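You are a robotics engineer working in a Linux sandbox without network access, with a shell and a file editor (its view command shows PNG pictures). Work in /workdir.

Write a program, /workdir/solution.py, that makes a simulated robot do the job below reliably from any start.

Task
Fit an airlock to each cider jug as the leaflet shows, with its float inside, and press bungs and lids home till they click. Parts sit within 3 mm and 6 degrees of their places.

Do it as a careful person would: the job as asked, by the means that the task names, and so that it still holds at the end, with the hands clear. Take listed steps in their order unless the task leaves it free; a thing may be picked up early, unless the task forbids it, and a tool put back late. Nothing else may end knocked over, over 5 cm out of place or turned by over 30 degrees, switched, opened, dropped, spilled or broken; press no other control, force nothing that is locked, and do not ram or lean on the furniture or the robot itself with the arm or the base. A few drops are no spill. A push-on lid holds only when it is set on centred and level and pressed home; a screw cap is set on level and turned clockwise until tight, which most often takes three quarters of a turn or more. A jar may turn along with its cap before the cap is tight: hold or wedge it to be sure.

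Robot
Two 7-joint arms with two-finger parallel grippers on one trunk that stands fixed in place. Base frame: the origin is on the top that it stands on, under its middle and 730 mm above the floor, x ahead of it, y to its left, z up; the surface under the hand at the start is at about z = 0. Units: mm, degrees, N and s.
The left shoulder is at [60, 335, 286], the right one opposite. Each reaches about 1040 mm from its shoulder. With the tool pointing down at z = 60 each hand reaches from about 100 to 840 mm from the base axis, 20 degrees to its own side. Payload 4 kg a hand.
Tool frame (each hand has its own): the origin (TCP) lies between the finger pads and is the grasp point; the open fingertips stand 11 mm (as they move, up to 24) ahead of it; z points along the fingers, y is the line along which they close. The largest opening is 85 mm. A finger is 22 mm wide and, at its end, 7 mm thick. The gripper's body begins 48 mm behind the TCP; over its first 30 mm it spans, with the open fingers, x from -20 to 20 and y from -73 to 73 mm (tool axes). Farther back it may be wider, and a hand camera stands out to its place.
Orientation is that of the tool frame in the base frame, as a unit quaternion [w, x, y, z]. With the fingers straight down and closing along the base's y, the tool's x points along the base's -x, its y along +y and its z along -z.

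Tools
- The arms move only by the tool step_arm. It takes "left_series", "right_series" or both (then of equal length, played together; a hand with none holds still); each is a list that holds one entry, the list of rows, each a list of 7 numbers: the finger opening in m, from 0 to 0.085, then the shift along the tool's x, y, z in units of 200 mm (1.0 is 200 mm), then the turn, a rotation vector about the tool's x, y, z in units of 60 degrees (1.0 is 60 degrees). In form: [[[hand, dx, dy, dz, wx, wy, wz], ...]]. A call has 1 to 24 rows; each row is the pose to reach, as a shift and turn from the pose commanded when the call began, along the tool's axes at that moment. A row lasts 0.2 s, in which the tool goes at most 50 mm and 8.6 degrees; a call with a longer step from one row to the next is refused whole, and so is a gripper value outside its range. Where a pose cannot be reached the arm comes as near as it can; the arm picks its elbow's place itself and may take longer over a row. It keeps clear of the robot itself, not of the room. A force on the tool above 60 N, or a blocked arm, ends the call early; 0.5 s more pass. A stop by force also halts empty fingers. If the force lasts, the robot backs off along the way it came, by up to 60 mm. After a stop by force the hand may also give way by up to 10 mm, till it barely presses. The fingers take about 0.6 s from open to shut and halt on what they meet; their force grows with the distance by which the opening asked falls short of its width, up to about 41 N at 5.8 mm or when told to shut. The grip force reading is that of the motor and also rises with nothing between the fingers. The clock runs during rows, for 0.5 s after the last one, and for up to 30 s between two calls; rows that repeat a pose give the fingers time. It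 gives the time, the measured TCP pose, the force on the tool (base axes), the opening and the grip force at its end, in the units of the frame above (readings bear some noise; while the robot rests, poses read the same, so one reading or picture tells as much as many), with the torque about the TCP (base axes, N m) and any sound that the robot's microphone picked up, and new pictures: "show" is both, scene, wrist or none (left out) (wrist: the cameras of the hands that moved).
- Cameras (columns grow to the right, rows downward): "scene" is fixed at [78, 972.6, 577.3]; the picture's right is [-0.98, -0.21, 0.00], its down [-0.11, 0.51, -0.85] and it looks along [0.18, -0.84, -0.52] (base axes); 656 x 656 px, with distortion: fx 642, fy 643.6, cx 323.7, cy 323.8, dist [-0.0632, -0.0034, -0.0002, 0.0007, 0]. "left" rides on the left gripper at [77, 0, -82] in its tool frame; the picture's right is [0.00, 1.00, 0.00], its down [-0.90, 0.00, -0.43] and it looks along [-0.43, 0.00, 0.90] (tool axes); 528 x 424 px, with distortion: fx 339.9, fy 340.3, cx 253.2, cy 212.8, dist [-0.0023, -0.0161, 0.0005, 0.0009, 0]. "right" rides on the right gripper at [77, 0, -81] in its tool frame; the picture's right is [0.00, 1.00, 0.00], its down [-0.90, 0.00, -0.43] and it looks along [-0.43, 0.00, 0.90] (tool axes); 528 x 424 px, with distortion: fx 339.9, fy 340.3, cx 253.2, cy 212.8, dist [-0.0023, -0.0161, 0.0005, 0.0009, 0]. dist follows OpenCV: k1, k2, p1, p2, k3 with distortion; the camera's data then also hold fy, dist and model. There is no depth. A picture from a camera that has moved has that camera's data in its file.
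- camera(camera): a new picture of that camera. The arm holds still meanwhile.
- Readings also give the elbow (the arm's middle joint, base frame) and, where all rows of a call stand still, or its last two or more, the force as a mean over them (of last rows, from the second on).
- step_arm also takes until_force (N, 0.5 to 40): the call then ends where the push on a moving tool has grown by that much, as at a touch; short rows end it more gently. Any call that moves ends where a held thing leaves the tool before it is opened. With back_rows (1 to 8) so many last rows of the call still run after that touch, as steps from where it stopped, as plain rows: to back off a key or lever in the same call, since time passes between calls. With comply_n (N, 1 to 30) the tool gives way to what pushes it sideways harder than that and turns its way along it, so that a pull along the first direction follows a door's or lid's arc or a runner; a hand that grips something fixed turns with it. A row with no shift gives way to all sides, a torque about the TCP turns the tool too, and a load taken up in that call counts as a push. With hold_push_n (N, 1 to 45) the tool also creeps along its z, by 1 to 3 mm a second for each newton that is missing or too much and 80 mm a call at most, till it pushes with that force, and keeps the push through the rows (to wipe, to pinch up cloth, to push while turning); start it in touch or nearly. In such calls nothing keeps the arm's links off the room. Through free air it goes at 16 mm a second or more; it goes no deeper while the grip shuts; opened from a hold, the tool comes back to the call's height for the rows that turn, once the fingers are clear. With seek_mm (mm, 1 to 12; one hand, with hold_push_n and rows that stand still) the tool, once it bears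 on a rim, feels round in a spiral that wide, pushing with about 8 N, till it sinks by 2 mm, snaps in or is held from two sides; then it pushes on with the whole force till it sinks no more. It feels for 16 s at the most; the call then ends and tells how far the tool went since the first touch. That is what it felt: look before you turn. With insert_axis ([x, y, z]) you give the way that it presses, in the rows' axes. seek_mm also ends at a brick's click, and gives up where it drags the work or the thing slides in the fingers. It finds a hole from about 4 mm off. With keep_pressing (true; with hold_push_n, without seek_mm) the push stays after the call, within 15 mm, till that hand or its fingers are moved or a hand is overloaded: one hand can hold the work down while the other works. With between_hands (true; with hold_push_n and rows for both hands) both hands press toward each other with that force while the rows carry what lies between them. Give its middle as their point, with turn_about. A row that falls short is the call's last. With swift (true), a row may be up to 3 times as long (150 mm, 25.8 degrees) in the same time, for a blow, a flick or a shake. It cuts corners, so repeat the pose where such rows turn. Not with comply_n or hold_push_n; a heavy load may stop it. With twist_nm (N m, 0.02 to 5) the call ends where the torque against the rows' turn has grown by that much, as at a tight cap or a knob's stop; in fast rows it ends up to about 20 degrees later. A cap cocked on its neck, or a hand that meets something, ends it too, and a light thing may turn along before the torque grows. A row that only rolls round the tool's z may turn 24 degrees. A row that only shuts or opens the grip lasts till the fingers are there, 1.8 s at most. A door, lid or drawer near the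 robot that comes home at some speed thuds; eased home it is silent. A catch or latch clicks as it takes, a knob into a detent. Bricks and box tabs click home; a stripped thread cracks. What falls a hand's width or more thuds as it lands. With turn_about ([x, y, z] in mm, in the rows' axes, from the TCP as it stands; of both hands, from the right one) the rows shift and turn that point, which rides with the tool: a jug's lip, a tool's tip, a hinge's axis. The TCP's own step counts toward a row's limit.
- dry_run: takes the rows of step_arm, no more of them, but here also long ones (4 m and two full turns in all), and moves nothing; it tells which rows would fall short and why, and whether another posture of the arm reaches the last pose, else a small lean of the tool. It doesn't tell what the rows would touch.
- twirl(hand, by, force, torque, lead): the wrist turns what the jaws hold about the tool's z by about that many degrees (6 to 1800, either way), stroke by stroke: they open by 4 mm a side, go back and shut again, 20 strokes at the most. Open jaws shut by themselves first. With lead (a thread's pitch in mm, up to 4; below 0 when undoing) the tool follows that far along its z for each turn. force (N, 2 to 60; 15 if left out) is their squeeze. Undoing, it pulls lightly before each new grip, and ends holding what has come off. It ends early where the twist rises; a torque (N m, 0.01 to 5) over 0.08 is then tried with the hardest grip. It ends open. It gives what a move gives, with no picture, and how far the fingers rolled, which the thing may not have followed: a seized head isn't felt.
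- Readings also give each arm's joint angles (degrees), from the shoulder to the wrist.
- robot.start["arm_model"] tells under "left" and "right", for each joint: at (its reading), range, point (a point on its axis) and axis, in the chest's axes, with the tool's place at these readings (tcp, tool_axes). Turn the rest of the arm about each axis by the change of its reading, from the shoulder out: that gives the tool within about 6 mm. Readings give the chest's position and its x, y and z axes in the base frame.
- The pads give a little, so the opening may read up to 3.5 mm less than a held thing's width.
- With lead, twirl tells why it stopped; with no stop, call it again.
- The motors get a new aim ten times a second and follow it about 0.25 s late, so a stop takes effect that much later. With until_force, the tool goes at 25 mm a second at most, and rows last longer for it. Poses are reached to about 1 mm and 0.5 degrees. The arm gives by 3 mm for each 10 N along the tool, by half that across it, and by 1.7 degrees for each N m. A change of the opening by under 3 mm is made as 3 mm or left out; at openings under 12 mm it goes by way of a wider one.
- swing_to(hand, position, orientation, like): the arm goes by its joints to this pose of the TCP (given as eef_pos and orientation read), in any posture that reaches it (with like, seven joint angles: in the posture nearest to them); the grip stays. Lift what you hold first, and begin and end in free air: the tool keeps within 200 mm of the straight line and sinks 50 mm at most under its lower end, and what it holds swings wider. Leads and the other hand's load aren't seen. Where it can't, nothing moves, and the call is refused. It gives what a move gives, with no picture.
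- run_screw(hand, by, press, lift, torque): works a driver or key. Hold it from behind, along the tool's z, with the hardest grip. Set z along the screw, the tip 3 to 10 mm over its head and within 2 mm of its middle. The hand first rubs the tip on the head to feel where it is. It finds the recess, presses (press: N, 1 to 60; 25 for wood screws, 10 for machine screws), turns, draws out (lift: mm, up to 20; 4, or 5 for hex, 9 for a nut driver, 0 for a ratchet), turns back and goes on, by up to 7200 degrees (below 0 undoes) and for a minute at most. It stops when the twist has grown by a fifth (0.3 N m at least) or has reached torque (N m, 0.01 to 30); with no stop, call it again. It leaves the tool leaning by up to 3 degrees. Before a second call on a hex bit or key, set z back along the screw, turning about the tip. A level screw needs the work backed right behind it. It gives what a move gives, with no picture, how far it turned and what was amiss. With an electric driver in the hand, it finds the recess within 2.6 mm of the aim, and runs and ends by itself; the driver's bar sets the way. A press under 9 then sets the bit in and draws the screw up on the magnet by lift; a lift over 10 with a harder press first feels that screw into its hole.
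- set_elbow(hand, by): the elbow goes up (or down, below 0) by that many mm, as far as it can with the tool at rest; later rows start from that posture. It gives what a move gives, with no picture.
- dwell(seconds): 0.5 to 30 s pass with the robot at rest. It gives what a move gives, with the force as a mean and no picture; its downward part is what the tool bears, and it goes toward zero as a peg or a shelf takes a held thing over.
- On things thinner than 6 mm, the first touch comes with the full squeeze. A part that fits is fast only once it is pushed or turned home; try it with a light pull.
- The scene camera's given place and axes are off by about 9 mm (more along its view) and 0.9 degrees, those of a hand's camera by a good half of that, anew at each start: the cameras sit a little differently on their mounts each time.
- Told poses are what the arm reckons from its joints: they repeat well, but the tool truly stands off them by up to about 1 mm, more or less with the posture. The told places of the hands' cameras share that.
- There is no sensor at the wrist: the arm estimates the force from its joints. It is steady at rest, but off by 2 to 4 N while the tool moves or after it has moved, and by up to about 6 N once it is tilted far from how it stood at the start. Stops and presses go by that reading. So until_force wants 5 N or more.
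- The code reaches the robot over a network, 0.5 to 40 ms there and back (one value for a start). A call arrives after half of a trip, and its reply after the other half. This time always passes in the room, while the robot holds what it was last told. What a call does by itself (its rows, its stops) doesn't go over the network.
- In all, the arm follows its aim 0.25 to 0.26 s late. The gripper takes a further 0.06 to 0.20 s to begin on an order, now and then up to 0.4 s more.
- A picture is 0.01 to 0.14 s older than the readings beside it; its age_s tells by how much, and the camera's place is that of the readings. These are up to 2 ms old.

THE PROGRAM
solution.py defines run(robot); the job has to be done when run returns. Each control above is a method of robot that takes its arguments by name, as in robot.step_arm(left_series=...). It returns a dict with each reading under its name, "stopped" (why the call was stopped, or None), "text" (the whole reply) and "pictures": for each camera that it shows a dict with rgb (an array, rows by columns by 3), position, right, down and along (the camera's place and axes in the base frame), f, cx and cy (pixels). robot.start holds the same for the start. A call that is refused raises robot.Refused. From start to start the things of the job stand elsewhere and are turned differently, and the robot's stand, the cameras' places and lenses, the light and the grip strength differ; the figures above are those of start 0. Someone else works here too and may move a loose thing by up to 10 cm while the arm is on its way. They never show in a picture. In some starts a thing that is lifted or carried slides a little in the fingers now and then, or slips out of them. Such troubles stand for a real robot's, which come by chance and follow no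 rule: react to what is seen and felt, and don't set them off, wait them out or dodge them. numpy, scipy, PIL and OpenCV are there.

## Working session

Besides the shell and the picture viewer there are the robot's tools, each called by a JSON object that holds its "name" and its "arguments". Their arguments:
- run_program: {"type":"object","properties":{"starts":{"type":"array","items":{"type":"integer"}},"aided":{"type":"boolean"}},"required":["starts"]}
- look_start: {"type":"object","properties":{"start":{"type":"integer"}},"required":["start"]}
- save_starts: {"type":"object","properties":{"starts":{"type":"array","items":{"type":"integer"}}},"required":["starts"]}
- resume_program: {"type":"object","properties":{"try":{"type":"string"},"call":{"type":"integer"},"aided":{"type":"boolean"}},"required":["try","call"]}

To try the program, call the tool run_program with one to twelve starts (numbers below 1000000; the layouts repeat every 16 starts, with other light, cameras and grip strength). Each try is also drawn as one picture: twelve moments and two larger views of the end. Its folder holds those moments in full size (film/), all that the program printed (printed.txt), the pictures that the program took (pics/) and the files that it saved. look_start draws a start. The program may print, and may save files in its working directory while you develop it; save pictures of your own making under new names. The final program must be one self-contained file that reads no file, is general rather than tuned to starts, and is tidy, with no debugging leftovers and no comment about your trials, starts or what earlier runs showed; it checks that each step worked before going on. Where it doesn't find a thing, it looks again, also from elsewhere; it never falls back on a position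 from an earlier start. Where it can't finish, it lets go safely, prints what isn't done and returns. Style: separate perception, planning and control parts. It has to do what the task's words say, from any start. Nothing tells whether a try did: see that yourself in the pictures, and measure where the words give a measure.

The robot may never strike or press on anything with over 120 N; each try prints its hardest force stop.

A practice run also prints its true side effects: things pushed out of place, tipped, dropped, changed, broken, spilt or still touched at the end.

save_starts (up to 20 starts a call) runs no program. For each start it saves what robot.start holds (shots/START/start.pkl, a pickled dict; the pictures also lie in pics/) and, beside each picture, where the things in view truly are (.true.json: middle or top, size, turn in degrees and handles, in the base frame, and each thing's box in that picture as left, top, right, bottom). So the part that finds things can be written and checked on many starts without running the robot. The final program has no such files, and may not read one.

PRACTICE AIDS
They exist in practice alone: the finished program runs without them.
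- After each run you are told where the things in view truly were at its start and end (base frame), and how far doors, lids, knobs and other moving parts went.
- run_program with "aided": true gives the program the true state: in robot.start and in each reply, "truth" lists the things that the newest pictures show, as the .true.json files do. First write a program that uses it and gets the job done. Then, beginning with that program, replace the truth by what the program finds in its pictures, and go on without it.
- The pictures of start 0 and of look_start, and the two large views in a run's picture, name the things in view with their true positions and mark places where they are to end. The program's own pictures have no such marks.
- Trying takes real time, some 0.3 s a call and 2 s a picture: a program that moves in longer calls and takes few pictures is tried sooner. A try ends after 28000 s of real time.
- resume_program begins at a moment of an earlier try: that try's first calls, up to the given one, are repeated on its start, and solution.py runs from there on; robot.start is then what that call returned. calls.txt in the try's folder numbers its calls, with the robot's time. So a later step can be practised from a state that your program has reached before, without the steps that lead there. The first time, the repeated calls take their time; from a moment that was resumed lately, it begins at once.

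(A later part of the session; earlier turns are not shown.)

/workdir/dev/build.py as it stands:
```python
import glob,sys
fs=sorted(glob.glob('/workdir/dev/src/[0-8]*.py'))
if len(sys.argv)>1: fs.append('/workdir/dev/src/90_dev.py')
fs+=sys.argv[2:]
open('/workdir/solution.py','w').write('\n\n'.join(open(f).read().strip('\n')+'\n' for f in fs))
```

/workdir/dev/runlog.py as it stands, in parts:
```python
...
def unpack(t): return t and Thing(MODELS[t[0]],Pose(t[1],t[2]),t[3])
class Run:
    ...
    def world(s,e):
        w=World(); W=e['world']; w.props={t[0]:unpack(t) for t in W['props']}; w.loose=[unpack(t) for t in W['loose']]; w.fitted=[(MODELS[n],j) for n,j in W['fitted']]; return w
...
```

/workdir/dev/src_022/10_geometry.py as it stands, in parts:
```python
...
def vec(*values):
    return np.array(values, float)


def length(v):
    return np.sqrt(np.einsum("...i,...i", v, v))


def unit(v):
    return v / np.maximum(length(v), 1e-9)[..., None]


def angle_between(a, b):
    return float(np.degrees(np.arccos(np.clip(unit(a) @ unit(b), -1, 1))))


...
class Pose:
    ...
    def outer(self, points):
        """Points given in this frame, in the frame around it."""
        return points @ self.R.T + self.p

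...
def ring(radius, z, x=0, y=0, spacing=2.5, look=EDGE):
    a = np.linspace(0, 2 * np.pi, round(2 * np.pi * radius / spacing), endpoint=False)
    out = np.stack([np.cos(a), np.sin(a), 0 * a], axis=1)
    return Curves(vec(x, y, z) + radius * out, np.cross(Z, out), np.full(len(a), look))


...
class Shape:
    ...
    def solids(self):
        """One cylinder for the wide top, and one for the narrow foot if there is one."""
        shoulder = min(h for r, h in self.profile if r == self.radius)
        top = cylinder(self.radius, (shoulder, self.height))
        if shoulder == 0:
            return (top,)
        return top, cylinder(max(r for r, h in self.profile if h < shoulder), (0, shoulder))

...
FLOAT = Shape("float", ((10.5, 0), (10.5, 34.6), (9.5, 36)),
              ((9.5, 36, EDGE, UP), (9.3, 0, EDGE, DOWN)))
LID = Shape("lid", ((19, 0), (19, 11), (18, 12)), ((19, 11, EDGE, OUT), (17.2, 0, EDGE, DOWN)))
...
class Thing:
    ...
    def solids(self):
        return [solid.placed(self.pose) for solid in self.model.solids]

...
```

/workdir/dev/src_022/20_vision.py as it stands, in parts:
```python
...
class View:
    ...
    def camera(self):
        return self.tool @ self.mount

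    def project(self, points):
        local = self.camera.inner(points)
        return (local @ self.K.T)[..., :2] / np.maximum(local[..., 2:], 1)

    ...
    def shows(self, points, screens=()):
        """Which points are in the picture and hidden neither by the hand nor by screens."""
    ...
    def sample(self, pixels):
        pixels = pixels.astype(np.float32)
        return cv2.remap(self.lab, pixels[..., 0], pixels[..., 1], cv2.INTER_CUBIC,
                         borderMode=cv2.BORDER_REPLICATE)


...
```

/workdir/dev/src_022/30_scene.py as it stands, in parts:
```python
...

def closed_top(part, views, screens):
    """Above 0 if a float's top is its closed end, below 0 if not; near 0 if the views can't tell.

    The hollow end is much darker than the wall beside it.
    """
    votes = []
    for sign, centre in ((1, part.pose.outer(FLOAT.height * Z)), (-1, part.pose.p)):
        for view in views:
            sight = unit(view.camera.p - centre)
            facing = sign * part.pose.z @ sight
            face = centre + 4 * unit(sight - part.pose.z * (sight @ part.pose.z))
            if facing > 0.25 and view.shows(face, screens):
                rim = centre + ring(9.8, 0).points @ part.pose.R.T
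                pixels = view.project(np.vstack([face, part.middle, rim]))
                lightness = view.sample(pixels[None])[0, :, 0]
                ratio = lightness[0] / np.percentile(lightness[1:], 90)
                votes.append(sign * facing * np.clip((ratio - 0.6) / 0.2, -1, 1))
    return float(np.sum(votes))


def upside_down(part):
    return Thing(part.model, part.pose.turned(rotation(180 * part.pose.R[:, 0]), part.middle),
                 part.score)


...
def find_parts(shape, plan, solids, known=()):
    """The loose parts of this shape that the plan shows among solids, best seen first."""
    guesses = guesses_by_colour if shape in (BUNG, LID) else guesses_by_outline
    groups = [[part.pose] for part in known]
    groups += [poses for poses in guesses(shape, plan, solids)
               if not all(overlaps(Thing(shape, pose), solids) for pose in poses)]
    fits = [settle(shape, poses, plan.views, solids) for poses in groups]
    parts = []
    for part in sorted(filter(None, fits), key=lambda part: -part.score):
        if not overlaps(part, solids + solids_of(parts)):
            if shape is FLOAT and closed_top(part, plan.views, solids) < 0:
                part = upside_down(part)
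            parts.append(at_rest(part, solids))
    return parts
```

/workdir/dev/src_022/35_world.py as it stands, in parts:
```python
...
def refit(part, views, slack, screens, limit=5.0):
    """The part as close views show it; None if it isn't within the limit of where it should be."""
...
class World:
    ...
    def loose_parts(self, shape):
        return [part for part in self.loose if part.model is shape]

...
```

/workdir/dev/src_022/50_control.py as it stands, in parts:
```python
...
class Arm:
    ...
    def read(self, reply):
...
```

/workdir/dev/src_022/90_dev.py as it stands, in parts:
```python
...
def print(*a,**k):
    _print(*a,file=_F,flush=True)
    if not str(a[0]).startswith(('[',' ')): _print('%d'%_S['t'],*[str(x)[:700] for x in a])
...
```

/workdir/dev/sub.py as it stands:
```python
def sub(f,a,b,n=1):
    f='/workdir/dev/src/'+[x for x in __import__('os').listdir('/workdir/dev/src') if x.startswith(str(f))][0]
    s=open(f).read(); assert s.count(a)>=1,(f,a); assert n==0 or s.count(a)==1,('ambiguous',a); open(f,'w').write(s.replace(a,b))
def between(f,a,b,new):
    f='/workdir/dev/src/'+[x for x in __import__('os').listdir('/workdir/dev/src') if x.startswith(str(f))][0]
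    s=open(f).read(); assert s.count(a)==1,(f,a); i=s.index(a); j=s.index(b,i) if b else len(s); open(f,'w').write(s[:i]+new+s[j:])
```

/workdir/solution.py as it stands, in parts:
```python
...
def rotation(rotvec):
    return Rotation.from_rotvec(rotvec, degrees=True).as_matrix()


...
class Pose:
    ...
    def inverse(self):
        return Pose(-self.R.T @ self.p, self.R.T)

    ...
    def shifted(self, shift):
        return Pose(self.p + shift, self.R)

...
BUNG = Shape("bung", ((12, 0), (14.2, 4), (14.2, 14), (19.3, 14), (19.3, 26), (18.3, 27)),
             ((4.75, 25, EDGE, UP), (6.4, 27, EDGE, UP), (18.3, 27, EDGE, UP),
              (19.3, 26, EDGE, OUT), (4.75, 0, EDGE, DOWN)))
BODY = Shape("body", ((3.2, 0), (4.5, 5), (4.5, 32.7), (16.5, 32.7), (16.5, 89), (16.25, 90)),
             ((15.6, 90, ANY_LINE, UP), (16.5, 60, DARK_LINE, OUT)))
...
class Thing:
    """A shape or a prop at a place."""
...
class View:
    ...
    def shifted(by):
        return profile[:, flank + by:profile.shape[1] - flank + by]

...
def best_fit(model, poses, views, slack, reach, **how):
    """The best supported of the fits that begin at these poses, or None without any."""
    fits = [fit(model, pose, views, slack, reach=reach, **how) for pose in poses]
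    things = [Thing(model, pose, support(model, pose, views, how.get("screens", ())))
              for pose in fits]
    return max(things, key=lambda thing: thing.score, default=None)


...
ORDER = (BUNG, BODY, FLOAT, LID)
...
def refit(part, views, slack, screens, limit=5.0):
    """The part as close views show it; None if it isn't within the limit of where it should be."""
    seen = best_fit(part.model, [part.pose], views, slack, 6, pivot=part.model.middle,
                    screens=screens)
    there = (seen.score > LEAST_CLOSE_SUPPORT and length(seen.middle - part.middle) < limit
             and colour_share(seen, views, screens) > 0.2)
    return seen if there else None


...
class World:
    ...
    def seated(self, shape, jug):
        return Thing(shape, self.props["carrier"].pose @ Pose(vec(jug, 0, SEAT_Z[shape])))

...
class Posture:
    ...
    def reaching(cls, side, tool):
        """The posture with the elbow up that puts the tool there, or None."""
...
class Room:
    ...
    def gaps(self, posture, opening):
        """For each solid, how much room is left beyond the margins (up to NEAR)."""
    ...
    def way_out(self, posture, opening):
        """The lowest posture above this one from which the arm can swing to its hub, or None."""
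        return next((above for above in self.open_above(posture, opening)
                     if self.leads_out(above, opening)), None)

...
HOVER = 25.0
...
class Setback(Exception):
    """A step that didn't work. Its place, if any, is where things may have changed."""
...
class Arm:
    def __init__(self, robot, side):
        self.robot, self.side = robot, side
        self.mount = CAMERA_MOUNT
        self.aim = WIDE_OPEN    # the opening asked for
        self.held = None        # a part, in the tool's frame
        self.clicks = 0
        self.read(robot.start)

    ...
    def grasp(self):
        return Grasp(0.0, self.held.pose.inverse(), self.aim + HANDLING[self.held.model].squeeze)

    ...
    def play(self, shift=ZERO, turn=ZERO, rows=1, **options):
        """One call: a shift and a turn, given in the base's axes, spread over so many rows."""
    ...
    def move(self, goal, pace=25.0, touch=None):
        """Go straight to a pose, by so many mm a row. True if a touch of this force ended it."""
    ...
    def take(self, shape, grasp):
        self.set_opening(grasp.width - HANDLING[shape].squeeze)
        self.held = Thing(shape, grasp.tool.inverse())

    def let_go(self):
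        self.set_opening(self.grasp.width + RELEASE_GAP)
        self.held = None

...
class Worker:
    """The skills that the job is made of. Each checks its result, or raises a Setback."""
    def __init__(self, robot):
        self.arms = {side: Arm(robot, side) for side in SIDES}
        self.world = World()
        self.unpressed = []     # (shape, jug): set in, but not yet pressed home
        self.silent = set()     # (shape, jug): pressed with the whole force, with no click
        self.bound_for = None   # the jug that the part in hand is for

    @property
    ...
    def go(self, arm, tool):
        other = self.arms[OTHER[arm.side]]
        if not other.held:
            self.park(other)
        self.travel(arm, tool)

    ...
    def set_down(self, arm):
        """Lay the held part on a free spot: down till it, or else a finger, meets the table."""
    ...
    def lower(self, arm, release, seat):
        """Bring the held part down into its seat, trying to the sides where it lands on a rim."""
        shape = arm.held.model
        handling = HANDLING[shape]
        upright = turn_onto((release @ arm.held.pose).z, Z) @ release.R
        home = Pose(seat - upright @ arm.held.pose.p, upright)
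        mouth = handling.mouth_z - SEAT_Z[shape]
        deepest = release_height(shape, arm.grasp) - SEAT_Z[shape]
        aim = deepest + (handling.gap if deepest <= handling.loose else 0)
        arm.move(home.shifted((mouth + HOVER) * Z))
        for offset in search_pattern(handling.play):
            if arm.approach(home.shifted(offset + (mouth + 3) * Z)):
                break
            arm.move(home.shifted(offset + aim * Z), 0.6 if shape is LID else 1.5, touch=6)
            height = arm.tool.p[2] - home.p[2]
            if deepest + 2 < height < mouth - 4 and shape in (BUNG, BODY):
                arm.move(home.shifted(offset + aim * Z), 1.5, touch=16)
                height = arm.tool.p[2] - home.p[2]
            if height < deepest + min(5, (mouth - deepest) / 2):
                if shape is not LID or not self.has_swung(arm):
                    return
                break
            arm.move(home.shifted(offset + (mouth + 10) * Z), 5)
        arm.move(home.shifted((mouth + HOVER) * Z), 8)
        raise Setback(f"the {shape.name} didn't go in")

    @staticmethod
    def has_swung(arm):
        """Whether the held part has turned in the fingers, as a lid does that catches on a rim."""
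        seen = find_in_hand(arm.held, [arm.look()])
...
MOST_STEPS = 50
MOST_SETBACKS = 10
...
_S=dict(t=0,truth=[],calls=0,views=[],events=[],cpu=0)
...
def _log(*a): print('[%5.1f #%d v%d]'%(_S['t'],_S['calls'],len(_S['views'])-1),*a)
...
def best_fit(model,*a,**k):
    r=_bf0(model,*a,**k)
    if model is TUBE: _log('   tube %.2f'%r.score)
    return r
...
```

```bash
cd /workdir && export OMP_NUM_THREADS=1 OPENBLAS_NUM_THREADS=1 && python - <<'E'
exec(open('/workdir/dev/sub.py').read())
between(30,'def closed_top(','def upside_down(','''def looks_closed(part, centre, view):
    """From 1 to -1: a closed end is as light as the wall beside it, a hollow one much darker."""
    def lightness(*points):
        return view.sample(view.project(np.vstack(points))[None])[0, :, 0]

    def circle(radius):
        return centre + ring(radius, 0).points @ part.pose.R.T

    if part.model is LID:
        ratio = np.median(lightness(circle(14.5))) / np.median(lightness(circle(17.8)))
        return np.clip((ratio - 0.72) / 0.1, -1, 1)
    sight = view.camera.p - centre
    face = centre + 4 * unit(sight - part.pose.z * (sight @ part.pose.z))
    ratio = lightness(face)[0] / np.percentile(lightness(part.middle, circle(9.8)), 90)
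    return np.clip((ratio - 0.6) / 0.2, -1, 1)


def closed_top(part, views, screens):
    """Above 0 if the views take the top of a float or a lid for its closed end, below 0 if not."""
    votes = []
    for (sign, height), view in product(((1, part.model.height), (-1, 0)), views):
        centre = part.pose.outer(height * Z)
        facing = sign * part.pose.z @ unit(view.camera.p - centre)
        if facing > 0.25 and view.shows(centre, screens):
            votes.append(sign * facing * looks_closed(part, centre, view))
    return float(np.sum(votes))


''')
sub(30,'if shape is FLOAT and closed_top','if shape in (FLOAT, LID) and closed_top')
E
python dev/build.py dev; cat > dev/t62.py <<'E'
# closed_top votes for lids in all updates
exec(open('/workdir/dev/runlog.py').read())
for d in sorted(glob.glob('/workdir/runs/'+sys.argv[1])):
    R=Run(d.split('/')[-1]); out=[]
    for e,nxt in zip(R.events,R.events[1:]):
        if e['kind']!='update': continue
        W=R.world(nxt); views=[R.view(i) for i in e['views']]
        T=[t for v in views for t in v.truth if t['name']=='airlock lid']
        for p in W.loose_parts(LID):
            t=min(T,key=lambda t:length(p.middle-vec(*t['centre'])),default=None)
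            if t and length(p.middle-vec(*t['centre']))<6: out.append('%d/%d:%.1f'%(t['tilt'],angle_between(p.pose.z,Z),closed_top(p,views,W.solids(but=p))))
    print(d[-12:],' '.join(out)); R.c.clear()
E
python dev/t62.py '0[12][782]_*'
cat > /tmp/t.py <<'E'
exec(open('/workdir/dev/runlog.py').read())
R=Run('022_start151'); e=[e for e in R.events if e['kind']=='refit' and e['views']==[71]][0]
W=R.world(e); p=unpack(e['part']); scr=[s for t in W.props.values() for s in t.solids]
for k in range(3):
    p=refit(p,[R.view(71)],e['slack'],scr); print(p and (p.middle,p.score))
    if not p: break
E
python /tmp/t.py
```

```text
/012_start26 0/0:4.7 0/0:5.6 0/0:6.4
/017_start64 0/0:4.6 0/0:5.5 0/0:4.5 0/0:0.0 0/0:0.0 0/0:0.0 0/0:0.4 0/0:0.0 0/0:0.0 0/0:0.0 0/0:0.0 0/0:2.5 0/0:2.3 0/0:2.7 0/0:0.0 0/0:1.7 0/0:0.0
/017_start66 0/0:7.2 24/24:4.2 0/0:4.7 0/0:2.0 0/0:1.2 24/23:1.3 0/0:2.5 24/23:3.3 0/0:3.3
/017_start67 0/0:5.5 0/0:6.5 0/0:5.4 0/0:2.1 0/0:3.4 0/0:1.2 0/0:2.6 0/0:3.4 0/0:3.3 0/0:0.0 0/0:0.0 0/0:0.0 0/0:0.0 0/0:0.0 0/0:0.0
/017_start69 0/0:6.9 0/0:5.3 25/25:4.6 0/0:0.0 0/0:0.0 25/25:0.0 0/0:0.0 0/0:0.0 25/25:0.0 0/0:0.5 0/0:0.0 25/25:0.0 0/0:0.0 0/0:0.0 25/25:0.0 0/0:0.0 0/0:0.0 25/25:0.0 0/0:0.0 0/0:0.0 25/25:0.0 0/0:0.0 0/0:0.0 25/25:0.0 0/0:0.0 0/0:0.0 25/25:0.0 0/0:0.0 0/0:0.0 25/25:0.0 0/0:0.0 0/0:0.0 25/25:0.0
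/017_start70 0/0:6.4 0/0:4.7 0/0:5.5 0/0:3.4 0/0:1.3 0/0:1.3 0/0:0.0 0/0:0.0 0/0:0.0 0/0:3.0 0/0:0.0 0/0:0.0
/017_start71 0/0:4.4 27/26:4.0 0/0:2.6 0/0:0.6 27/26:0.0 0/0:3.5 0/0:0.0 27/26:0.0 0/0:0.0 0/0:0.0 27/26:0.0 0/0:0.0 0/0:0.0 27/26:0.0 0/0:0.0 0/0:0.0 27/26:0.0 0/0:0.0 0/0:0.3 27/26:0.0 0/0:0.0 0/0:0.0 27/26:0.0 0/0:0.0 0/0:0.0 27/26:0.0 0/0:0.0 0/0:0.0 27/26:0.0 0/0:0.0 0/0:0.0 27/26:0.0 0/0:0.0 0/0:0.0 27/26:0.0 0/0:0.0 0/0:0.0 27/26:0.0 0/0:0.0
/017_start72 0/0:5.4 0/0:7.2 0/0:5.6 0/0:1.3 0/0:1.7 0/0:0.6 0/0:2.5 0/0:0.5 0/0:1.0 0/0:0.7 0/0:0.0 0/0:0.0 0/0:2.5 0/0:2.3 0/0:0.9 0/0:0.0 0/0:0.0 0/0:0.0 0/0:1.3 0/0:0.5 0/0:0.4 0/0:0.0 0/0:0.0 0/0:0.0 0/0:0.0 0/0:0.0 0/0:0.0 0/0:2.9 0/0:0.1 0/0:1.0 0/0:0.0 0/0:0.0 0/0:0.0
/017_start74 0/0:6.4 0/0:5.6 0/0:4.7 0/0:0.0 0/0:2.6 0/0:1.6 0/0:3.5
/017_start76 0/0:1.9 0/0:4.4 0/0:4.4 0/0:3.2 0/0:2.7 0/0:3.0 0/0:0.0 0/0:0.0 0/0:0.0
/017_start79 0/0:5.5 0/0:7.0 0/0:5.4 0/0:3.2 0/0:1.3 0/0:1.2 0/0:0.0
/017_start87 0/0:4.4 27/27:4.0 0/0:1.9 0/0:3.5 0/0:-0.4 27/27:0.0 0/0:3.6 27/27:3.4 0/0:3.2 0/0:2.5 27/26:1.2 0/0:2.4 0/0:1.4 0/0:2.5 27/26:1.5 0/0:0.5 0/0:2.5 27/26:0.2 0/0:0.5 0/0:0.6 27/26:0.9 0/0:0.6 0/0:0.6 27/26:0.0 0/0:0.0 0/0:0.0 27/26:0.0 0/0:0.0 0/0:0.0 27/26:0.0 0/0:0.0 0/0:0.0 27/26:0.0 0/0:0.0 0/0:0.0 27/26:0.0 0/0:0.0 0/0:0.0 27/26:0.0 0/0:0.0 0/0:0.0 27/26:0.0 0/0:0.0 0/0:0.0 27/26:0.0
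/017_start88 0/0:5.5 0/0:7.3 0/0:5.6 0/0:1.4 0/0:1.2 0/0:0.5
018_start100 0/0:5.5 0/0:5.2 20/153:-4.0 0/0:2.9 0/0:2.9 20/19:1.8 20/18:3.4
018_start101 0/0:5.4 0/0:6.9 25/24:4.7 0/0:2.5 0/0:3.4 25/23:3.2
018_start103 0/0:4.4 27/26:4.1 0/0:2.6 0/0:0.5 0/0:3.5 27/26:0.0 0/0:3.5 0/0:3.2 27/26:3.4 0/0:0.0 0/0:0.0 27/26:0.0 0/0:0.0 0/0:0.0 27/26:0.0 0/0:2.3 27/26:0.7 0/0:1.3 0/0:1.0 27/26:0.0 27/26:0.4 0/0:1.6 27/26:0.0 0/0:1.0 27/25:1.9 0/0:0.7 27/25:0.0 0/0:0.6 27/25:0.0 0/0:0.0 27/25:0.0 0/0:0.6 27/25:0.0 0/0:0.0 0/0:0.4 27/25:0.0 0/0:0.0 27/25:0.0 0/0:3.5 27/23:2.9 0/0:0.0 27/23:0.0 0/0:0.5 27/23:0.8 27/27:1.6 0/0:1.8 27/27:0.0 0/0:0.0 0/0:3.3 0/0:2.3 27/27:0.4 0/0:0.0 0/0:0.0 27/27:0.0 0/0:2.0 0/0:2.6 27/27:0.5 0/0:0.0 0/0:0.0 27/27:0.0 0/0:0.0 0/0:0.0 27/27:0.0 0/0:0.0 0/0:0.0 27/27:0.0 0/0:0.0 0/0:0.0 27/27:0.0 0/0:0.0 0/0:0.0 27/27:0.0 0/0:0.0 0/0:0.0 27/27:0.0 0/0:0.0 0/0:0.0 27/27:0.0 0/0:0.0 0/0:0.0 27/27:0.0 0/0:0.0 0/0:0.0 27/27:0.0 0/0:0.0 0/0:0.0 27/27:0.0 0/0:0.0 0/0:0.0 27/27:0.0 0/0:0.4 0/0:0.4 27/27:0.8 0/0:0.5 0/0:0.6 27/27:0.0 0/0:0.0 27/27:3.5 0/0:1.0 0/0:3.3 0/0:3.1 27/27:2.9 0/0:2.2 0/0:2.6 27/27:0.5
018_start105 0/0:4.7 0/0:5.6 0/0:5.4 0/0:0.0 0/0:0.0 0/0:0.0 0/0:0.0 0/0:0.0 0/0:0.0
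018_start107 0/0:7.3 0/0:4.7 0/0:5.4 0/0:1.9 0/0:3.3 0/0:1.3 0/0:3.4 0/0:3.4 0/0:3.4 0/0:3.5 0/0:1.9 0/0:1.6
018_start109 0/0:5.4 0/0:6.9 0/0:5.2 0/0:0.0 0/0:0.0 0/0:0.0 0/0:0.0 0/0:0.0 0/0:0.0 0/0:0.5 0/0:0.0 0/0:1.6
018_start110 0/0:4.7 0/0:7.3 0/0:4.9 0/0:2.5 0/0:2.4 0/0:0.0 0/0:0.6 0/0:0.6 0/0:0.0 0/0:0.0 0/0:0.0 0/0:0.0
018_start119 27/26:4.0 0/0:4.4 0/0:2.6 27/26:0.3 0/0:0.0 0/0:3.5 27/26:0.0 0/0:0.0 0/0:0.0 27/26:0.0 0/0:0.0 0/0:0.0 27/26:0.8 0/0:0.0 0/0:0.0 0/0:3.8 27/27:2.5 0/0:0.0
/018_start69 0/0:6.9 0/0:5.4 25/25:4.7 0/0:2.7 25/24:3.3 0/0:1.8
/018_start96 0/0:4.6 0/0:4.5 0/0:5.5 0/0:0.0 0/0:0.0
/018_start97 0/0:5.4 0/0:6.4 0/0:4.7 0/0:0.0 0/0:0.0 0/0:0.0 0/0:0.0 0/0:0.0 0/0:0.0 0/0:0.0 0/0:0.0 0/0:0.0
/018_start99 0/0:6.5 0/0:4.6 0/0:6.2 0/0:3.4 0/0:2.0 0/0:0.6 0/0:0.0 0/0:0.0 0/0:0.0 0/0:0.0 0/0:0.0
022_start103 0/0:4.4 27/26:4.0 0/0:2.6 0/0:0.5 27/26:0.0 0/0:3.5 0/0:0.0 27/26:0.0 0/0:0.0 0/0:0.0 27/26:0.0 0/0:0.0 0/0:0.0 27/26:0.0 0/0:0.0 0/0:0.0 0/0:3.8 27/26:2.5
022_start112 0/0:4.6 0/0:5.5 0/0:4.5 0/0:0.0 0/0:0.0 0/0:0.0 0/0:0.0 0/0:0.0 0/0:0.0 0/0:3.6 0/0:3.7 0/0:3.3
022_start113 0/0:7.3 0/0:4.7 0/0:5.4 0/0:0.0 0/0:0.0 0/0:0.0 0/0:0.0 0/0:0.0 0/0:0.0
022_start114 0/0:5.6 0/0:4.7 24/23:4.3 0/0:2.0 0/0:1.2 24/23:1.3 0/0:3.3 0/0:2.6 24/23:3.2 0/0:0.0 0/0:1.3 24/24:1.8 0/0:2.4 24/23:3.3 0/0:3.2
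022_start118 0/0:5.5 0/0:4.7 0/0:6.4 0/0:3.4 0/0:1.3 0/0:1.9 0/0:2.9 0/0:1.3 0/0:1.3 0/0:0.0 0/0:0.0 0/0:0.0 0/0:3.3 0/0:0.0 0/0:0.0 0/0:1.4 0/0:3.4
022_start120 0/0:7.2 0/0:5.5 0/0:5.6 0/0:1.2 0/0:0.6 0/0:1.7
022_start122 0/0:6.4 0/0:4.6 0/0:5.6 0/0:0.8 0/0:0.0 0/0:0.0 0/0:0.8 0/0:0.0 0/0:0.0 0/0:0.0 0/0:2.2 0/0:0.7 0/0:2.7 0/0:3.4 0/0:3.3 0/0:0.0 0/0:0.0 0/0:0.0 0/0:2.3 0/0:0.5 0/0:1.3 0/0:2.5 0/0:0.7 0/0:0.8 0/0:2.7 0/0:3.4 0/0:3.3 0/0:0.0 0/0:0.0 0/0:0.0 0/0:0.0 0/0:0.0 0/0:0.0
022_start124 0/0:4.4 0/0:4.4 0/0:1.9 0/0:0.0 0/0:0.0 0/0:0.0
022_start125 0/0:5.2 0/0:5.4 0/0:6.9 0/0:0.0 0/0:0.0 0/0:0.0 0/0:0.6 0/0:0.6 0/0:0.5 0/0:0.0 0/0:2.5 0/0:3.4 0/0:0.0 0/0:0.0 0/0:0.7
022_start126 0/0:4.7 0/0:7.3 0/0:5.4 0/0:0.6 0/0:0.6 0/0:1.5 0/0:3.5 0/0:0.8 0/0:0.0 0/0:2.9 0/0:2.8 0/0:1.8 0/0:0.0 0/0:0.0 0/0:0.0 0/0:0.0 0/0:0.0 0/0:0.0 0/0:0.0 0/0:0.0 0/0:0.0 0/0:0.0 0/0:0.0 0/0:2.4 0/0:3.5 180/0:-3.6
022_start135 27/26:4.0 0/0:4.4 0/0:2.6 27/26:0.0 0/0:0.6 0/0:3.6 27/26:0.0 0/0:0.0 0/0:0.0 27/26:0.0 0/0:0.0 0/0:0.0 27/26:0.0 0/0:0.0 0/0:0.0 0/0:0.0 0/0:3.8 27/26:2.5
022_start151 27/26:4.0 0/0:4.4 0/0:2.6 27/26:0.0 0/0:0.6 0/0:3.5 27/26:0.0 0/0:0.0 0/0:0.0 27/26:0.0 0/0:0.0 0/0:0.0 27/26:0.0 0/0:0.0 0/0:1.2 0/0:0.0 27/27:2.5 0/0:3.8
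(array([303.54,  63.58,  18.04]), 0.31651883615360055)
(array([303.49,  60.94,  18.1 ]), 0.7450004963799322)
(array([303.51,  60.94,  18.13]), 0.7449208457912843)
```

```bash
cd /workdir && export OMP_NUM_THREADS=1 OPENBLAS_NUM_THREADS=1 && python - <<'E'
exec(open('/workdir/dev/sub.py').read())
sub(35,'''    seen = best_fit(part.model, [part.pose], views, slack, 6, pivot=part.model.middle,
                    screens=screens)
    there''','''    how = dict(pivot=part.model.middle, screens=screens)
    seen = best_fit(part.model, [part.pose], views, slack, 6, **how)
    if length(seen.middle - part.middle) > 2.5:
        seen = best_fit(part.model, [seen.pose], views, slack, 6, **how)
    there''')
sub(50,'''        self.bound_for = None   # the jug that the part in hand is for
''','''        self.bound_for = None   # the jug that the part in hand is for
''')
sub(50,'''        self.held = None        # a part, in the tool's frame
''','''        self.held = None        # a part, in the tool's frame
        self.misses = 0         # how often that part didn't go into a seat
''')
sub(50,'''        self.held = Thing(shape, grasp.tool.inverse())
''','''        self.held, self.misses = Thing(shape, grasp.tool.inverse()), 0
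''')
sub(50,'''        arm.move(home.shifted((mouth + HOVER) * Z), 8)
        raise Setback(f"the {shape.name} didn't go in")
''','''        arm.move(home.shifted((mouth + HOVER) * Z), 8)
        arm.misses += 1
        if arm.misses > 1:
            self.set_down(arm)
        raise Setback(f"the {shape.name} didn't go in", None if arm.held else arm.tool.p)
''')
E
cat > dev/chaos.py <<'E'
# ---------------- dev only: drop parts on purpose ----------------
_rng=np.random.default_rng(int(_tm.time())%100000); MOST_SETBACKS=25; MOST_STEPS=90
_fetch0=Worker.fetch; _dropped={s:0 for s in ORDER}; _fetched={s:0 for s in ORDER}
_WANT={BUNG:1,BODY:1,FLOAT:1,LID:2}
def _fetch(self,shape):
    _fetch0(self,shape); arm=self.holder; _fetched[shape]+=1
    if _dropped[shape]>=_WANT[shape] or (_fetched[shape]%2==0): return
    seat=self.world.seated(shape,self.bound_for).pose.p; start=arm.tool
    for _ in range(30):
        u=_rng.uniform(0,0.6); p=start.p+u*(seat-start.p)+_rng.normal(0,40,3); p[2]=_rng.uniform(130,240)
        lean=_rng.choice([0,50,70,85]) if shape is not BODY else _rng.choice([0,30])
        tool=Pose(p,rotation(_rng.uniform(-90,90)*Z)@start.R@rotation(lean*Y))
        room=self.room(arm.side); P=Posture.reaching(arm.side,tool)
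        if P is None or P.strain>0.5 or not room.way_out(P,arm.opening) or room.gaps(P,85).min()<10: continue
        try: self.go(arm,tool)
        except NoWay: continue
        _dropped[shape]+=1; _log('CHAOS drop',shape.name,p,lean); arm.let_go(); arm.play(rows=3)
        raise Setback('CHAOS',arm.tool.p)
Worker.fetch=_fetch
_v0=_verdict
def _verdict(robot):
    robot_truth=_S['truth']; _v0(robot)
E
python dev/build.py dev dev/chaos.py && python -c "import ast;ast.parse(open('solution.py').read())" && tail -5 solution.py
```

```text
        raise Setback('CHAOS',arm.tool.p)
Worker.fetch=_fetch
_v0=_verdict
def _verdict(robot):
    robot_truth=_S['truth']; _v0(robot)
```

{"name": "run_program", "arguments": {"starts": [128,129,130,131,132,133], "aided": true}}

```text
start 128: the program ran to its end; ended at 2254 s after 1183 calls; force stops 0; side effects: none; picture: runs/023_start128/film.png
truly, at the start (base frame, mm): cider carrier middle [269.0, 180.0, 76.0], turned -87.0 degrees; airlock body middle [474.0, 476.0, 16.0], turned -82.0 degrees; airlock body middle [286.0, 484.0, 58.0], turned -88.0 degrees; airlock float middle [206.0, 482.0, 27.0], turned -88.0 degrees; airlock body middle [383.0, 390.0, 45.0], turned -94.0 degrees; airlock float middle [208.0, 427.0, 27.0], turned -88.0 degrees; bored bung middle [217.0, -29.0, 23.0], turned 148.0 degrees; airlock lid middle [305.0, -40.0, 15.0], turned -90.0 degrees; bored bung middle [245.0, -95.0, 23.0], turned -90.0 degrees; airlock lid middle [340.0, -95.0, 15.0], turned -90.0 degrees; bored bung middle [191.0, -153.0, 23.0], turned 83.0 degrees; airlock lid middle [345.0, -266.0, 6.0], turned -63.0 degrees; airlock leaflet middle [538.0, 240.0, 133.0], turned -96.0 degrees; airlock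 board middle [266.0, 484.0, 23.0], turned -88.0 degrees; bung board middle [270.0, -95.0, 5.0], turned -90.0 degrees; empty cider bottle middle [800.0, -120.0, 220.0], turned 180.0 degrees
truly, at the end (base frame, mm): cider carrier middle [269.0, 180.0, 76.0], turned -87.0 degrees; airlock body middle [264.0, 280.0, 178.0], turned -96.0 degrees; airlock float middle [276.0, 84.0, 225.0], turned 174.0 degrees; airlock body middle [269.0, 180.0, 178.0], turned -160.0 degrees; airlock float middle [265.0, 281.0, 191.0], turned -107.0 degrees; airlock body middle [274.0, 80.0, 178.0], turned 115.0 degrees; bored bung middle [264.0, 280.0, 152.0], turned 121.0 degrees; airlock lid middle [510.0, -120.0, 6.0], turned -149.0 degrees; bored bung middle [275.0, 80.0, 152.0], turned -81.0 degrees; airlock lid middle [269.0, 180.0, 220.0], turned 33.0 degrees; bored bung middle [269.0, 180.0, 152.0], turned 101.0 degrees; airlock lid middle [337.0, 63.0, 20.0], turned -91.0 degrees; airlock board middle [266.0, 484.0, 23.0], turned -88.0 degrees
167 Setback: CHAOS.
440 Setback: CHAOS.
770 Setback: CHAOS.
1018 Setback: CHAOS.
1063 Setback: the left arm was stopped: stopped (left hand): the held thing left the tool; the commanded pose is now the measured one.
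1125 Setback: CHAOS.
1200 Setback: the lid didn't go in.
1226 Setback: the lid didn't go in.
1282 Setback: the lid didn't go in.
1310 Setback: the lid didn't go in.
1453 Setback: the lid didn't go in.
1482 Setback: the lid didn't go in.
1541 Setback: the lid didn't go in.
1569 Setback: the lid didn't go in.
1626 Setback: the lid didn't go in.
1653 Setback: the lid didn't go in.
1711 Setback: the lid didn't go in.
1740 Setback: the lid didn't go in.
1799 Setback: the lid didn't go in.
1827 Setback: the lid didn't go in.
1884 Setback: the lid didn't go in.
1912 Setback: the lid didn't go in.
1970 Setback: the lid didn't go in.
1998 Setback: the lid didn't go in.
2056 Setback: the lid didn't go in.
2084 Setback: the lid didn't go in.
2141 Setback: the lid didn't go in.
2169 Setback: the lid didn't go in.
2227 Setback: the lid didn't go in.
2253 Not done: 2 x lid.
2253 VERDICT BAD !!li:100/0/t0 !!fl:4/34/t180 !!li:100/0/t0

start 129: the program ran to its end; ended at 1610 s after 732 calls; force stops 0; side effects: none; picture: runs/023_start129/film.png
truly, at the start (base frame, mm): cider carrier middle [277.0, 246.0, 76.0], turned -77.0 degrees; airlock body middle [407.0, 719.0, 17.0], turned 176.0 degrees; airlock float middle [260.0, 580.0, 27.0], turned -90.0 degrees; airlock body middle [522.0, 545.0, 17.0], turned 89.0 degrees; airlock float middle [260.0, 525.0, 27.0], turned -90.0 degrees; airlock body middle [436.0, 483.0, 45.0], turned 26.0 degrees; airlock float middle [260.0, 470.0, 27.0], turned -90.0 degrees; bored bung middle [260.0, 10.0, 23.0], turned -90.0 degrees; airlock lid middle [355.0, 10.0, 15.0], turned -90.0 degrees; bored bung middle [295.0, -45.0, 23.0], turned -90.0 degrees; airlock lid middle [376.0, -46.0, 15.0], turned 95.0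 degrees; bored bung middle [207.0, -142.0, 14.0], turned 45.0 degrees; airlock lid middle [356.0, -179.0, 6.0], turned 52.0 degrees; bung board middle [320.0, -45.0, 5.0], turned -90.0 degrees; airlock board middle [320.0, 525.0, 23.0], turned -90.0 degrees; airlock leaflet middle [573.0, 228.0, 133.0], turned -88.0 degrees
truly, at the end (base frame, mm): cider carrier middle [277.0, 246.0, 76.0], turned -77.0 degrees; airlock body middle [300.0, 148.0, 178.0], turned 83.0 degrees; airlock body middle [255.0, 343.0, 178.0], turned -67.0 degrees; airlock body middle [277.0, 246.0, 178.0], turned 163.0 degrees; bored bung middle [277.0, 246.0, 152.0], turned -77.0 degrees; airlock lid middle [300.0, 148.0, 220.0], turned -48.0 degrees; bored bung middle [300.0, 148.0, 152.0], turned -47.0 degrees; airlock lid middle [277.0, 246.0, 220.0], turned -15.0 degrees; bored bung middle [255.0, 343.0, 152.0], turned 60.0 degrees; airlock lid middle [255.0, 343.0, 220.0], turned -97.0 degrees; airlock board middle [320.0, 525.0, 23.0], turned -90.0 degrees
truly, parts that move: shaker cradle slides from -8 (shut) to 8 (open) mm: -0 at the start, -0 to -0 on the way, -0 at the end
167 Setback: CHAOS.
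268 Setback: the bung isn't where it was.
631 Setback: CHAOS.
1019 Setback: CHAOS.
1235 Setback: CHAOS.
1356 Setback: CHAOS.
1610 All three airlocks are fitted.
1610 VERDICT BAD !!fl:140/99/tNone !!fl:140/99/tNone !!fl:140/99/tNone !!li:100/0/t0

start 130: the program ran to its end; ended at 1578 s after 769 calls; force stops 0; side effects: none; picture: runs/023_start130/film.png
truly, at the start (base frame, mm): cider carrier middle [329.0, 236.0, 76.0], turned -88.0 degrees; airlock body middle [429.0, 474.0, 45.0], turned -149.0 degrees; airlock float middle [264.0, 570.0, 27.0], turned -93.0 degrees; airlock body middle [340.0, 510.0, 58.0], turned -93.0 degrees; airlock float middle [438.0, 622.0, 18.0], turned 132.0 degrees; airlock body middle [436.0, 532.0, 45.0], turned 76.0 degrees; airlock float middle [257.0, 460.0, 27.0], turned -93.0 degrees; bored bung middle [255.0, 0.0, 23.0], turned -89.0 degrees; airlock lid middle [350.0, 2.0, 15.0], turned -89.0 degrees; bored bung middle [292.0, -54.0, 23.0], turned -89.0 degrees; airlock lid middle [387.0, -52.0, 15.0], turned -89.0 degrees; bored bung middle [195.0, -71.0, 17.0], turned -62.0 degrees; airlock lid middle [332.0, -144.0, 13.0], turned 35.0 degrees; airlock leaflet middle [588.0, 217.0, 133.0], turned -85.0 degrees; bung board middle [317.0, -54.0, 5.0], turned -89.0 degrees; airlock board middle [320.0, 512.0, 23.0], turned -93.0 degrees
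truly, at the end (base frame, mm): cider carrier middle [329.0, 236.0, 76.0], turned -88.0 degrees; airlock body middle [332.0, 136.0, 178.0], turned -162.0 degrees; airlock body middle [326.0, 336.0, 178.0], turned -152.0 degrees; airlock body middle [329.0, 236.0, 178.0], turned 18.0 degrees; bored bung middle [329.0, 236.0, 152.0], turned -52.0 degrees; airlock lid middle [332.0, 136.0, 220.0], turned 65.0 degrees; bored bung middle [327.0, 336.0, 152.0], turned -76.0 degrees; airlock lid middle [329.0, 236.0, 220.0], turned -17.0 degrees; bored bung middle [332.0, 136.0, 152.0], turned -7.0 degrees; airlock lid middle [326.0, 336.0, 220.0], turned 129.0 degrees; airlock board middle [320.0, 512.0, 23.0], turned -93.0 degrees
209 Setback: CHAOS.
347 Setback: the bung isn't in the hand.
536 Setback: CHAOS.
716 Setback: CHAOS.
958 Setback: the float didn't go in.
1052 Setback: the float didn't go in.
1238 Setback: CHAOS.
1366 Setback: CHAOS.
1578 All three airlocks are fitted.
1578 VERDICT BAD !!fl:140/99/tNone !!fl:140/99/tNone !!fl:140/99/tNone

start 131: the program ran to its end; ended at 1082 s after 441 calls; force stops 0; side effects: cider lock1 on the floor; picture: runs/023_start131/film.png
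truly, at the start (base frame, mm): cider carrier middle [289.0, 239.0, 76.0], turned -95.0 degrees; airlock body middle [386.0, 624.0, 45.0], turned -5.0 degrees; airlock float middle [260.0, 580.0, 27.0], turned -90.0 degrees; airlock body middle [340.0, 525.0, 58.0], turned -90.0 degrees; airlock float middle [260.0, 525.0, 27.0], turned -90.0 degrees; airlock body middle [509.0, 558.0, 16.0], turned -89.0 degrees; airlock float middle [445.0, 458.0, 10.0], turned 90.0 degrees; bored bung middle [247.0, 14.0, 23.0], turned -86.0 degrees; airlock lid middle [321.0, -22.0, 15.0], turned -110.0 degrees; bored bung middle [254.0, -62.0, 23.0], turned -175.0 degrees; airlock lid middle [387.0, -7.0, 15.0], turned 104.0 degrees; bored bung middle [249.0, -149.0, 17.0], turned 131.0 degrees; airlock lid middle [321.0, -112.0, 15.0], turned -106.0 degrees; bung board middle [310.0, -37.0, 5.0], turned -86.0 degrees; airlock board middle [320.0, 525.0, 23.0], turned -90.0 degrees; airlock leaflet middle [593.0, 221.0, 133.0], turned -92.0 degrees
truly, at the end (base frame, mm): cider carrier middle [289.0, 239.0, 76.0], turned -95.0 degrees; airlock float middle [260.0, 580.0, 27.0], turned -90.0 degrees; airlock body middle [289.0, 239.0, 178.0], turned -95.0 degrees; airlock float middle [260.0, 525.0, 27.0], turned -90.0 degrees; airlock body middle [279.0, 139.0, 178.0], turned 0.0 degrees; airlock float middle [445.0, 458.0, 10.0], turned 90.0 degrees; bored bung middle [289.0, 239.0, 152.0], turned -18.0 degrees; airlock lid middle [322.0, -22.0, 15.0], turned -110.0 degrees; bored bung middle [279.0, 139.0, 152.0], turned -36.0 degrees; airlock lid middle [387.0, -7.0, 15.0], turned 104.0 degrees; bored bung middle [298.0, 338.0, 152.0], turned -96.0 degrees; airlock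 lid middle [321.0, -120.0, 15.0], turned -105.0 degrees; airlock board middle [320.0, 525.0, 23.0], turned -90.0 degrees
208 Setback: CHAOS.
523 Setback: CHAOS.
1077 No further body was found.
1081 Not done: 1 x body, 3 x float, 3 x lid.
1081 VERDICT BAD !!bo:100/0/t0 !!fl:190/-164/t0 !!li:357/-205/t0 !!fl:269/-181/t90 !!li:265/-205/t0 !!fl:359/-181/t90 !!li:181/-205/t0

start 132: the program ran to its end; ended at 1499 s after 714 calls; force stops 0; side effects: none; picture: runs/023_start132/film.png
truly, at the start (base frame, mm): cider carrier middle [221.0, 204.0, 76.0], turned -99.0 degrees; airlock body middle [319.0, 552.0, 58.0], turned -89.0 degrees; airlock body middle [275.0, 501.0, 58.0], turned -89.0 degrees; airlock float middle [389.0, 467.0, 18.0], turned -91.0 degrees; airlock body middle [371.0, 574.0, 45.0], turned -122.0 degrees; airlock float middle [196.0, 445.0, 27.0], turned -89.0 degrees; bored bung middle [222.0, -30.0, 23.0], turned 165.0 degrees; airlock lid middle [305.0, -40.0, 15.0], turned -90.0 degrees; bored bung middle [245.0, -95.0, 23.0], turned -90.0 degrees; airlock lid middle [340.0, -95.0, 15.0], turned -90.0 degrees; bored bung middle [372.0, -40.0, 23.0], turned 10.0 degrees; airlock lid middle [366.0, -179.0, 12.0], turned 23.0 degrees; airlock leaflet middle [545.0, 157.0, 133.0], turned -88.0 degrees; airlock board middle [255.0, 501.0, 23.0], turned -89.0 degrees; bung board middle [270.0, -95.0, 5.0], turned -90.0 degrees
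truly, at the end (base frame, mm): cider carrier middle [221.0, 204.0, 76.0], turned -99.0 degrees; airlock body middle [237.0, 303.0, 178.0], turned -173.0 degrees; airlock body middle [221.0, 204.0, 178.0], turned 126.0 degrees; airlock body middle [205.0, 106.0, 178.0], turned 137.0 degrees; bored bung middle [205.0, 105.0, 152.0], turned -8.0 degrees; airlock lid middle [221.0, 204.0, 220.0], turned -107.0 degrees; bored bung middle [221.0, 204.0, 152.0], turned -99.0 degrees; airlock lid middle [205.0, 106.0, 220.0], turned -54.0 degrees; bored bung middle [237.0, 303.0, 152.0], turned 105.0 degrees; airlock lid middle [237.0, 303.0, 220.0], turned 130.0 degrees; airlock board middle [255.0, 501.0, 23.0], turned -89.0 degrees
171 Setback: CHAOS.
495 Setback: CHAOS.
795 Setback: CHAOS.
855 Setback: the float isn't in the hand.
1101 Setback: CHAOS.
1244 Setback: CHAOS.
1498 All three airlocks are fitted.
1498 VERDICT OK

start 133: the program ran to its end; ended at 709 s after 258 calls; force stops 0; side effects: none; picture: runs/023_start133/film.png
truly, at the start (base frame, mm): cider carrier middle [216.0, 231.0, 76.0], turned -91.0 degrees; airlock body middle [322.0, 532.0, 45.0], turned -91.0 degrees; airlock float middle [149.0, 601.0, 27.0], turned -93.0 degrees; airlock body middle [226.0, 542.0, 58.0], turned -93.0 degrees; airlock float middle [146.0, 546.0, 27.0], turned -93.0 degrees; airlock body middle [327.0, 591.0, 45.0], turned 142.0 degrees; airlock float middle [208.0, 428.0, 18.0], turned 179.0 degrees; bored bung middle [186.0, 5.0, 23.0], turned -75.0 degrees; airlock lid middle [248.0, 2.0, 15.0], turned -87.0 degrees; bored bung middle [191.0, -56.0, 23.0], turned -87.0 degrees; airlock lid middle [286.0, -51.0, 15.0], turned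 -87.0 degrees; bored bung middle [115.0, -88.0, 23.0], turned 171.0 degrees; airlock lid middle [270.0, -142.0, 13.0], turned -20.0 degrees; airlock leaflet middle [469.0, 135.0, 133.0], turned -93.0 degrees; bung board middle [216.0, -55.0, 5.0], turned -87.0 degrees; airlock board middle [206.0, 543.0, 23.0], turned -93.0 degrees
truly, at the end (base frame, mm): cider carrier middle [216.0, 231.0, 76.0], turned -91.0 degrees; airlock body middle [322.0, 532.0, 45.0], turned -91.0 degrees; airlock float middle [149.0, 601.0, 27.0], turned -93.0 degrees; airlock body middle [226.0, 542.0, 58.0], turned -93.0 degrees; airlock float middle [146.0, 546.0, 27.0], turned -93.0 degrees; airlock body middle [327.0, 591.0, 45.0], turned 142.0 degrees; bored bung middle [216.0, 231.0, 152.0], turned -2.0 degrees; airlock lid middle [248.0, 2.0, 15.0], turned -87.0 degrees; bored bung middle [213.0, 131.0, 152.0], turned -90.0 degrees; airlock lid middle [286.0, -51.0, 15.0], turned -87.0 degrees; bored bung middle [-28.0, 163.0, 17.0], turned -12.0 degrees; airlock lid middle [270.0, -142.0, 13.0], turned -20.0 degrees; airlock board middle [206.0, 543.0, 23.0], turned -93.0 degrees
truly, parts that move: shaker start button slides from 0 (shut) to 4 (open) mm: -0 at the start, -0 to -0 on the way, -0 at the end; shaker cradle slides from -8 (shut) to 8 (open) mm: -0 at the start, -0 to -0 on the way, -0 at the end; shaker clamp pad slides from 0 (shut) to 8 (open) mm: 0 at the start, 0 to 0 on the way, 0 at the end; shaker clamp arm turns from 0 (shut) to 110 (open) degrees: 0 at the start, 0 to 0 on the way, 0 at the end
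168 Setback: CHAOS.
699 No further bung was found.
709 Not done: 1 x bung, 3 x body, 3 x float, 3 x lid.
709 VERDICT BAD !!bu:100/0/t0 !!bo:211/-120/t0 !!fl:227/-164/t0 !!li:330/-205/t0 !!bo:311/-120/t0 !!fl:323/-164/t0 !!li:231/-205/t0 !!bo:411/-120/t0 !!fl:421/-164/t0 !!li:133/-205/t0
```

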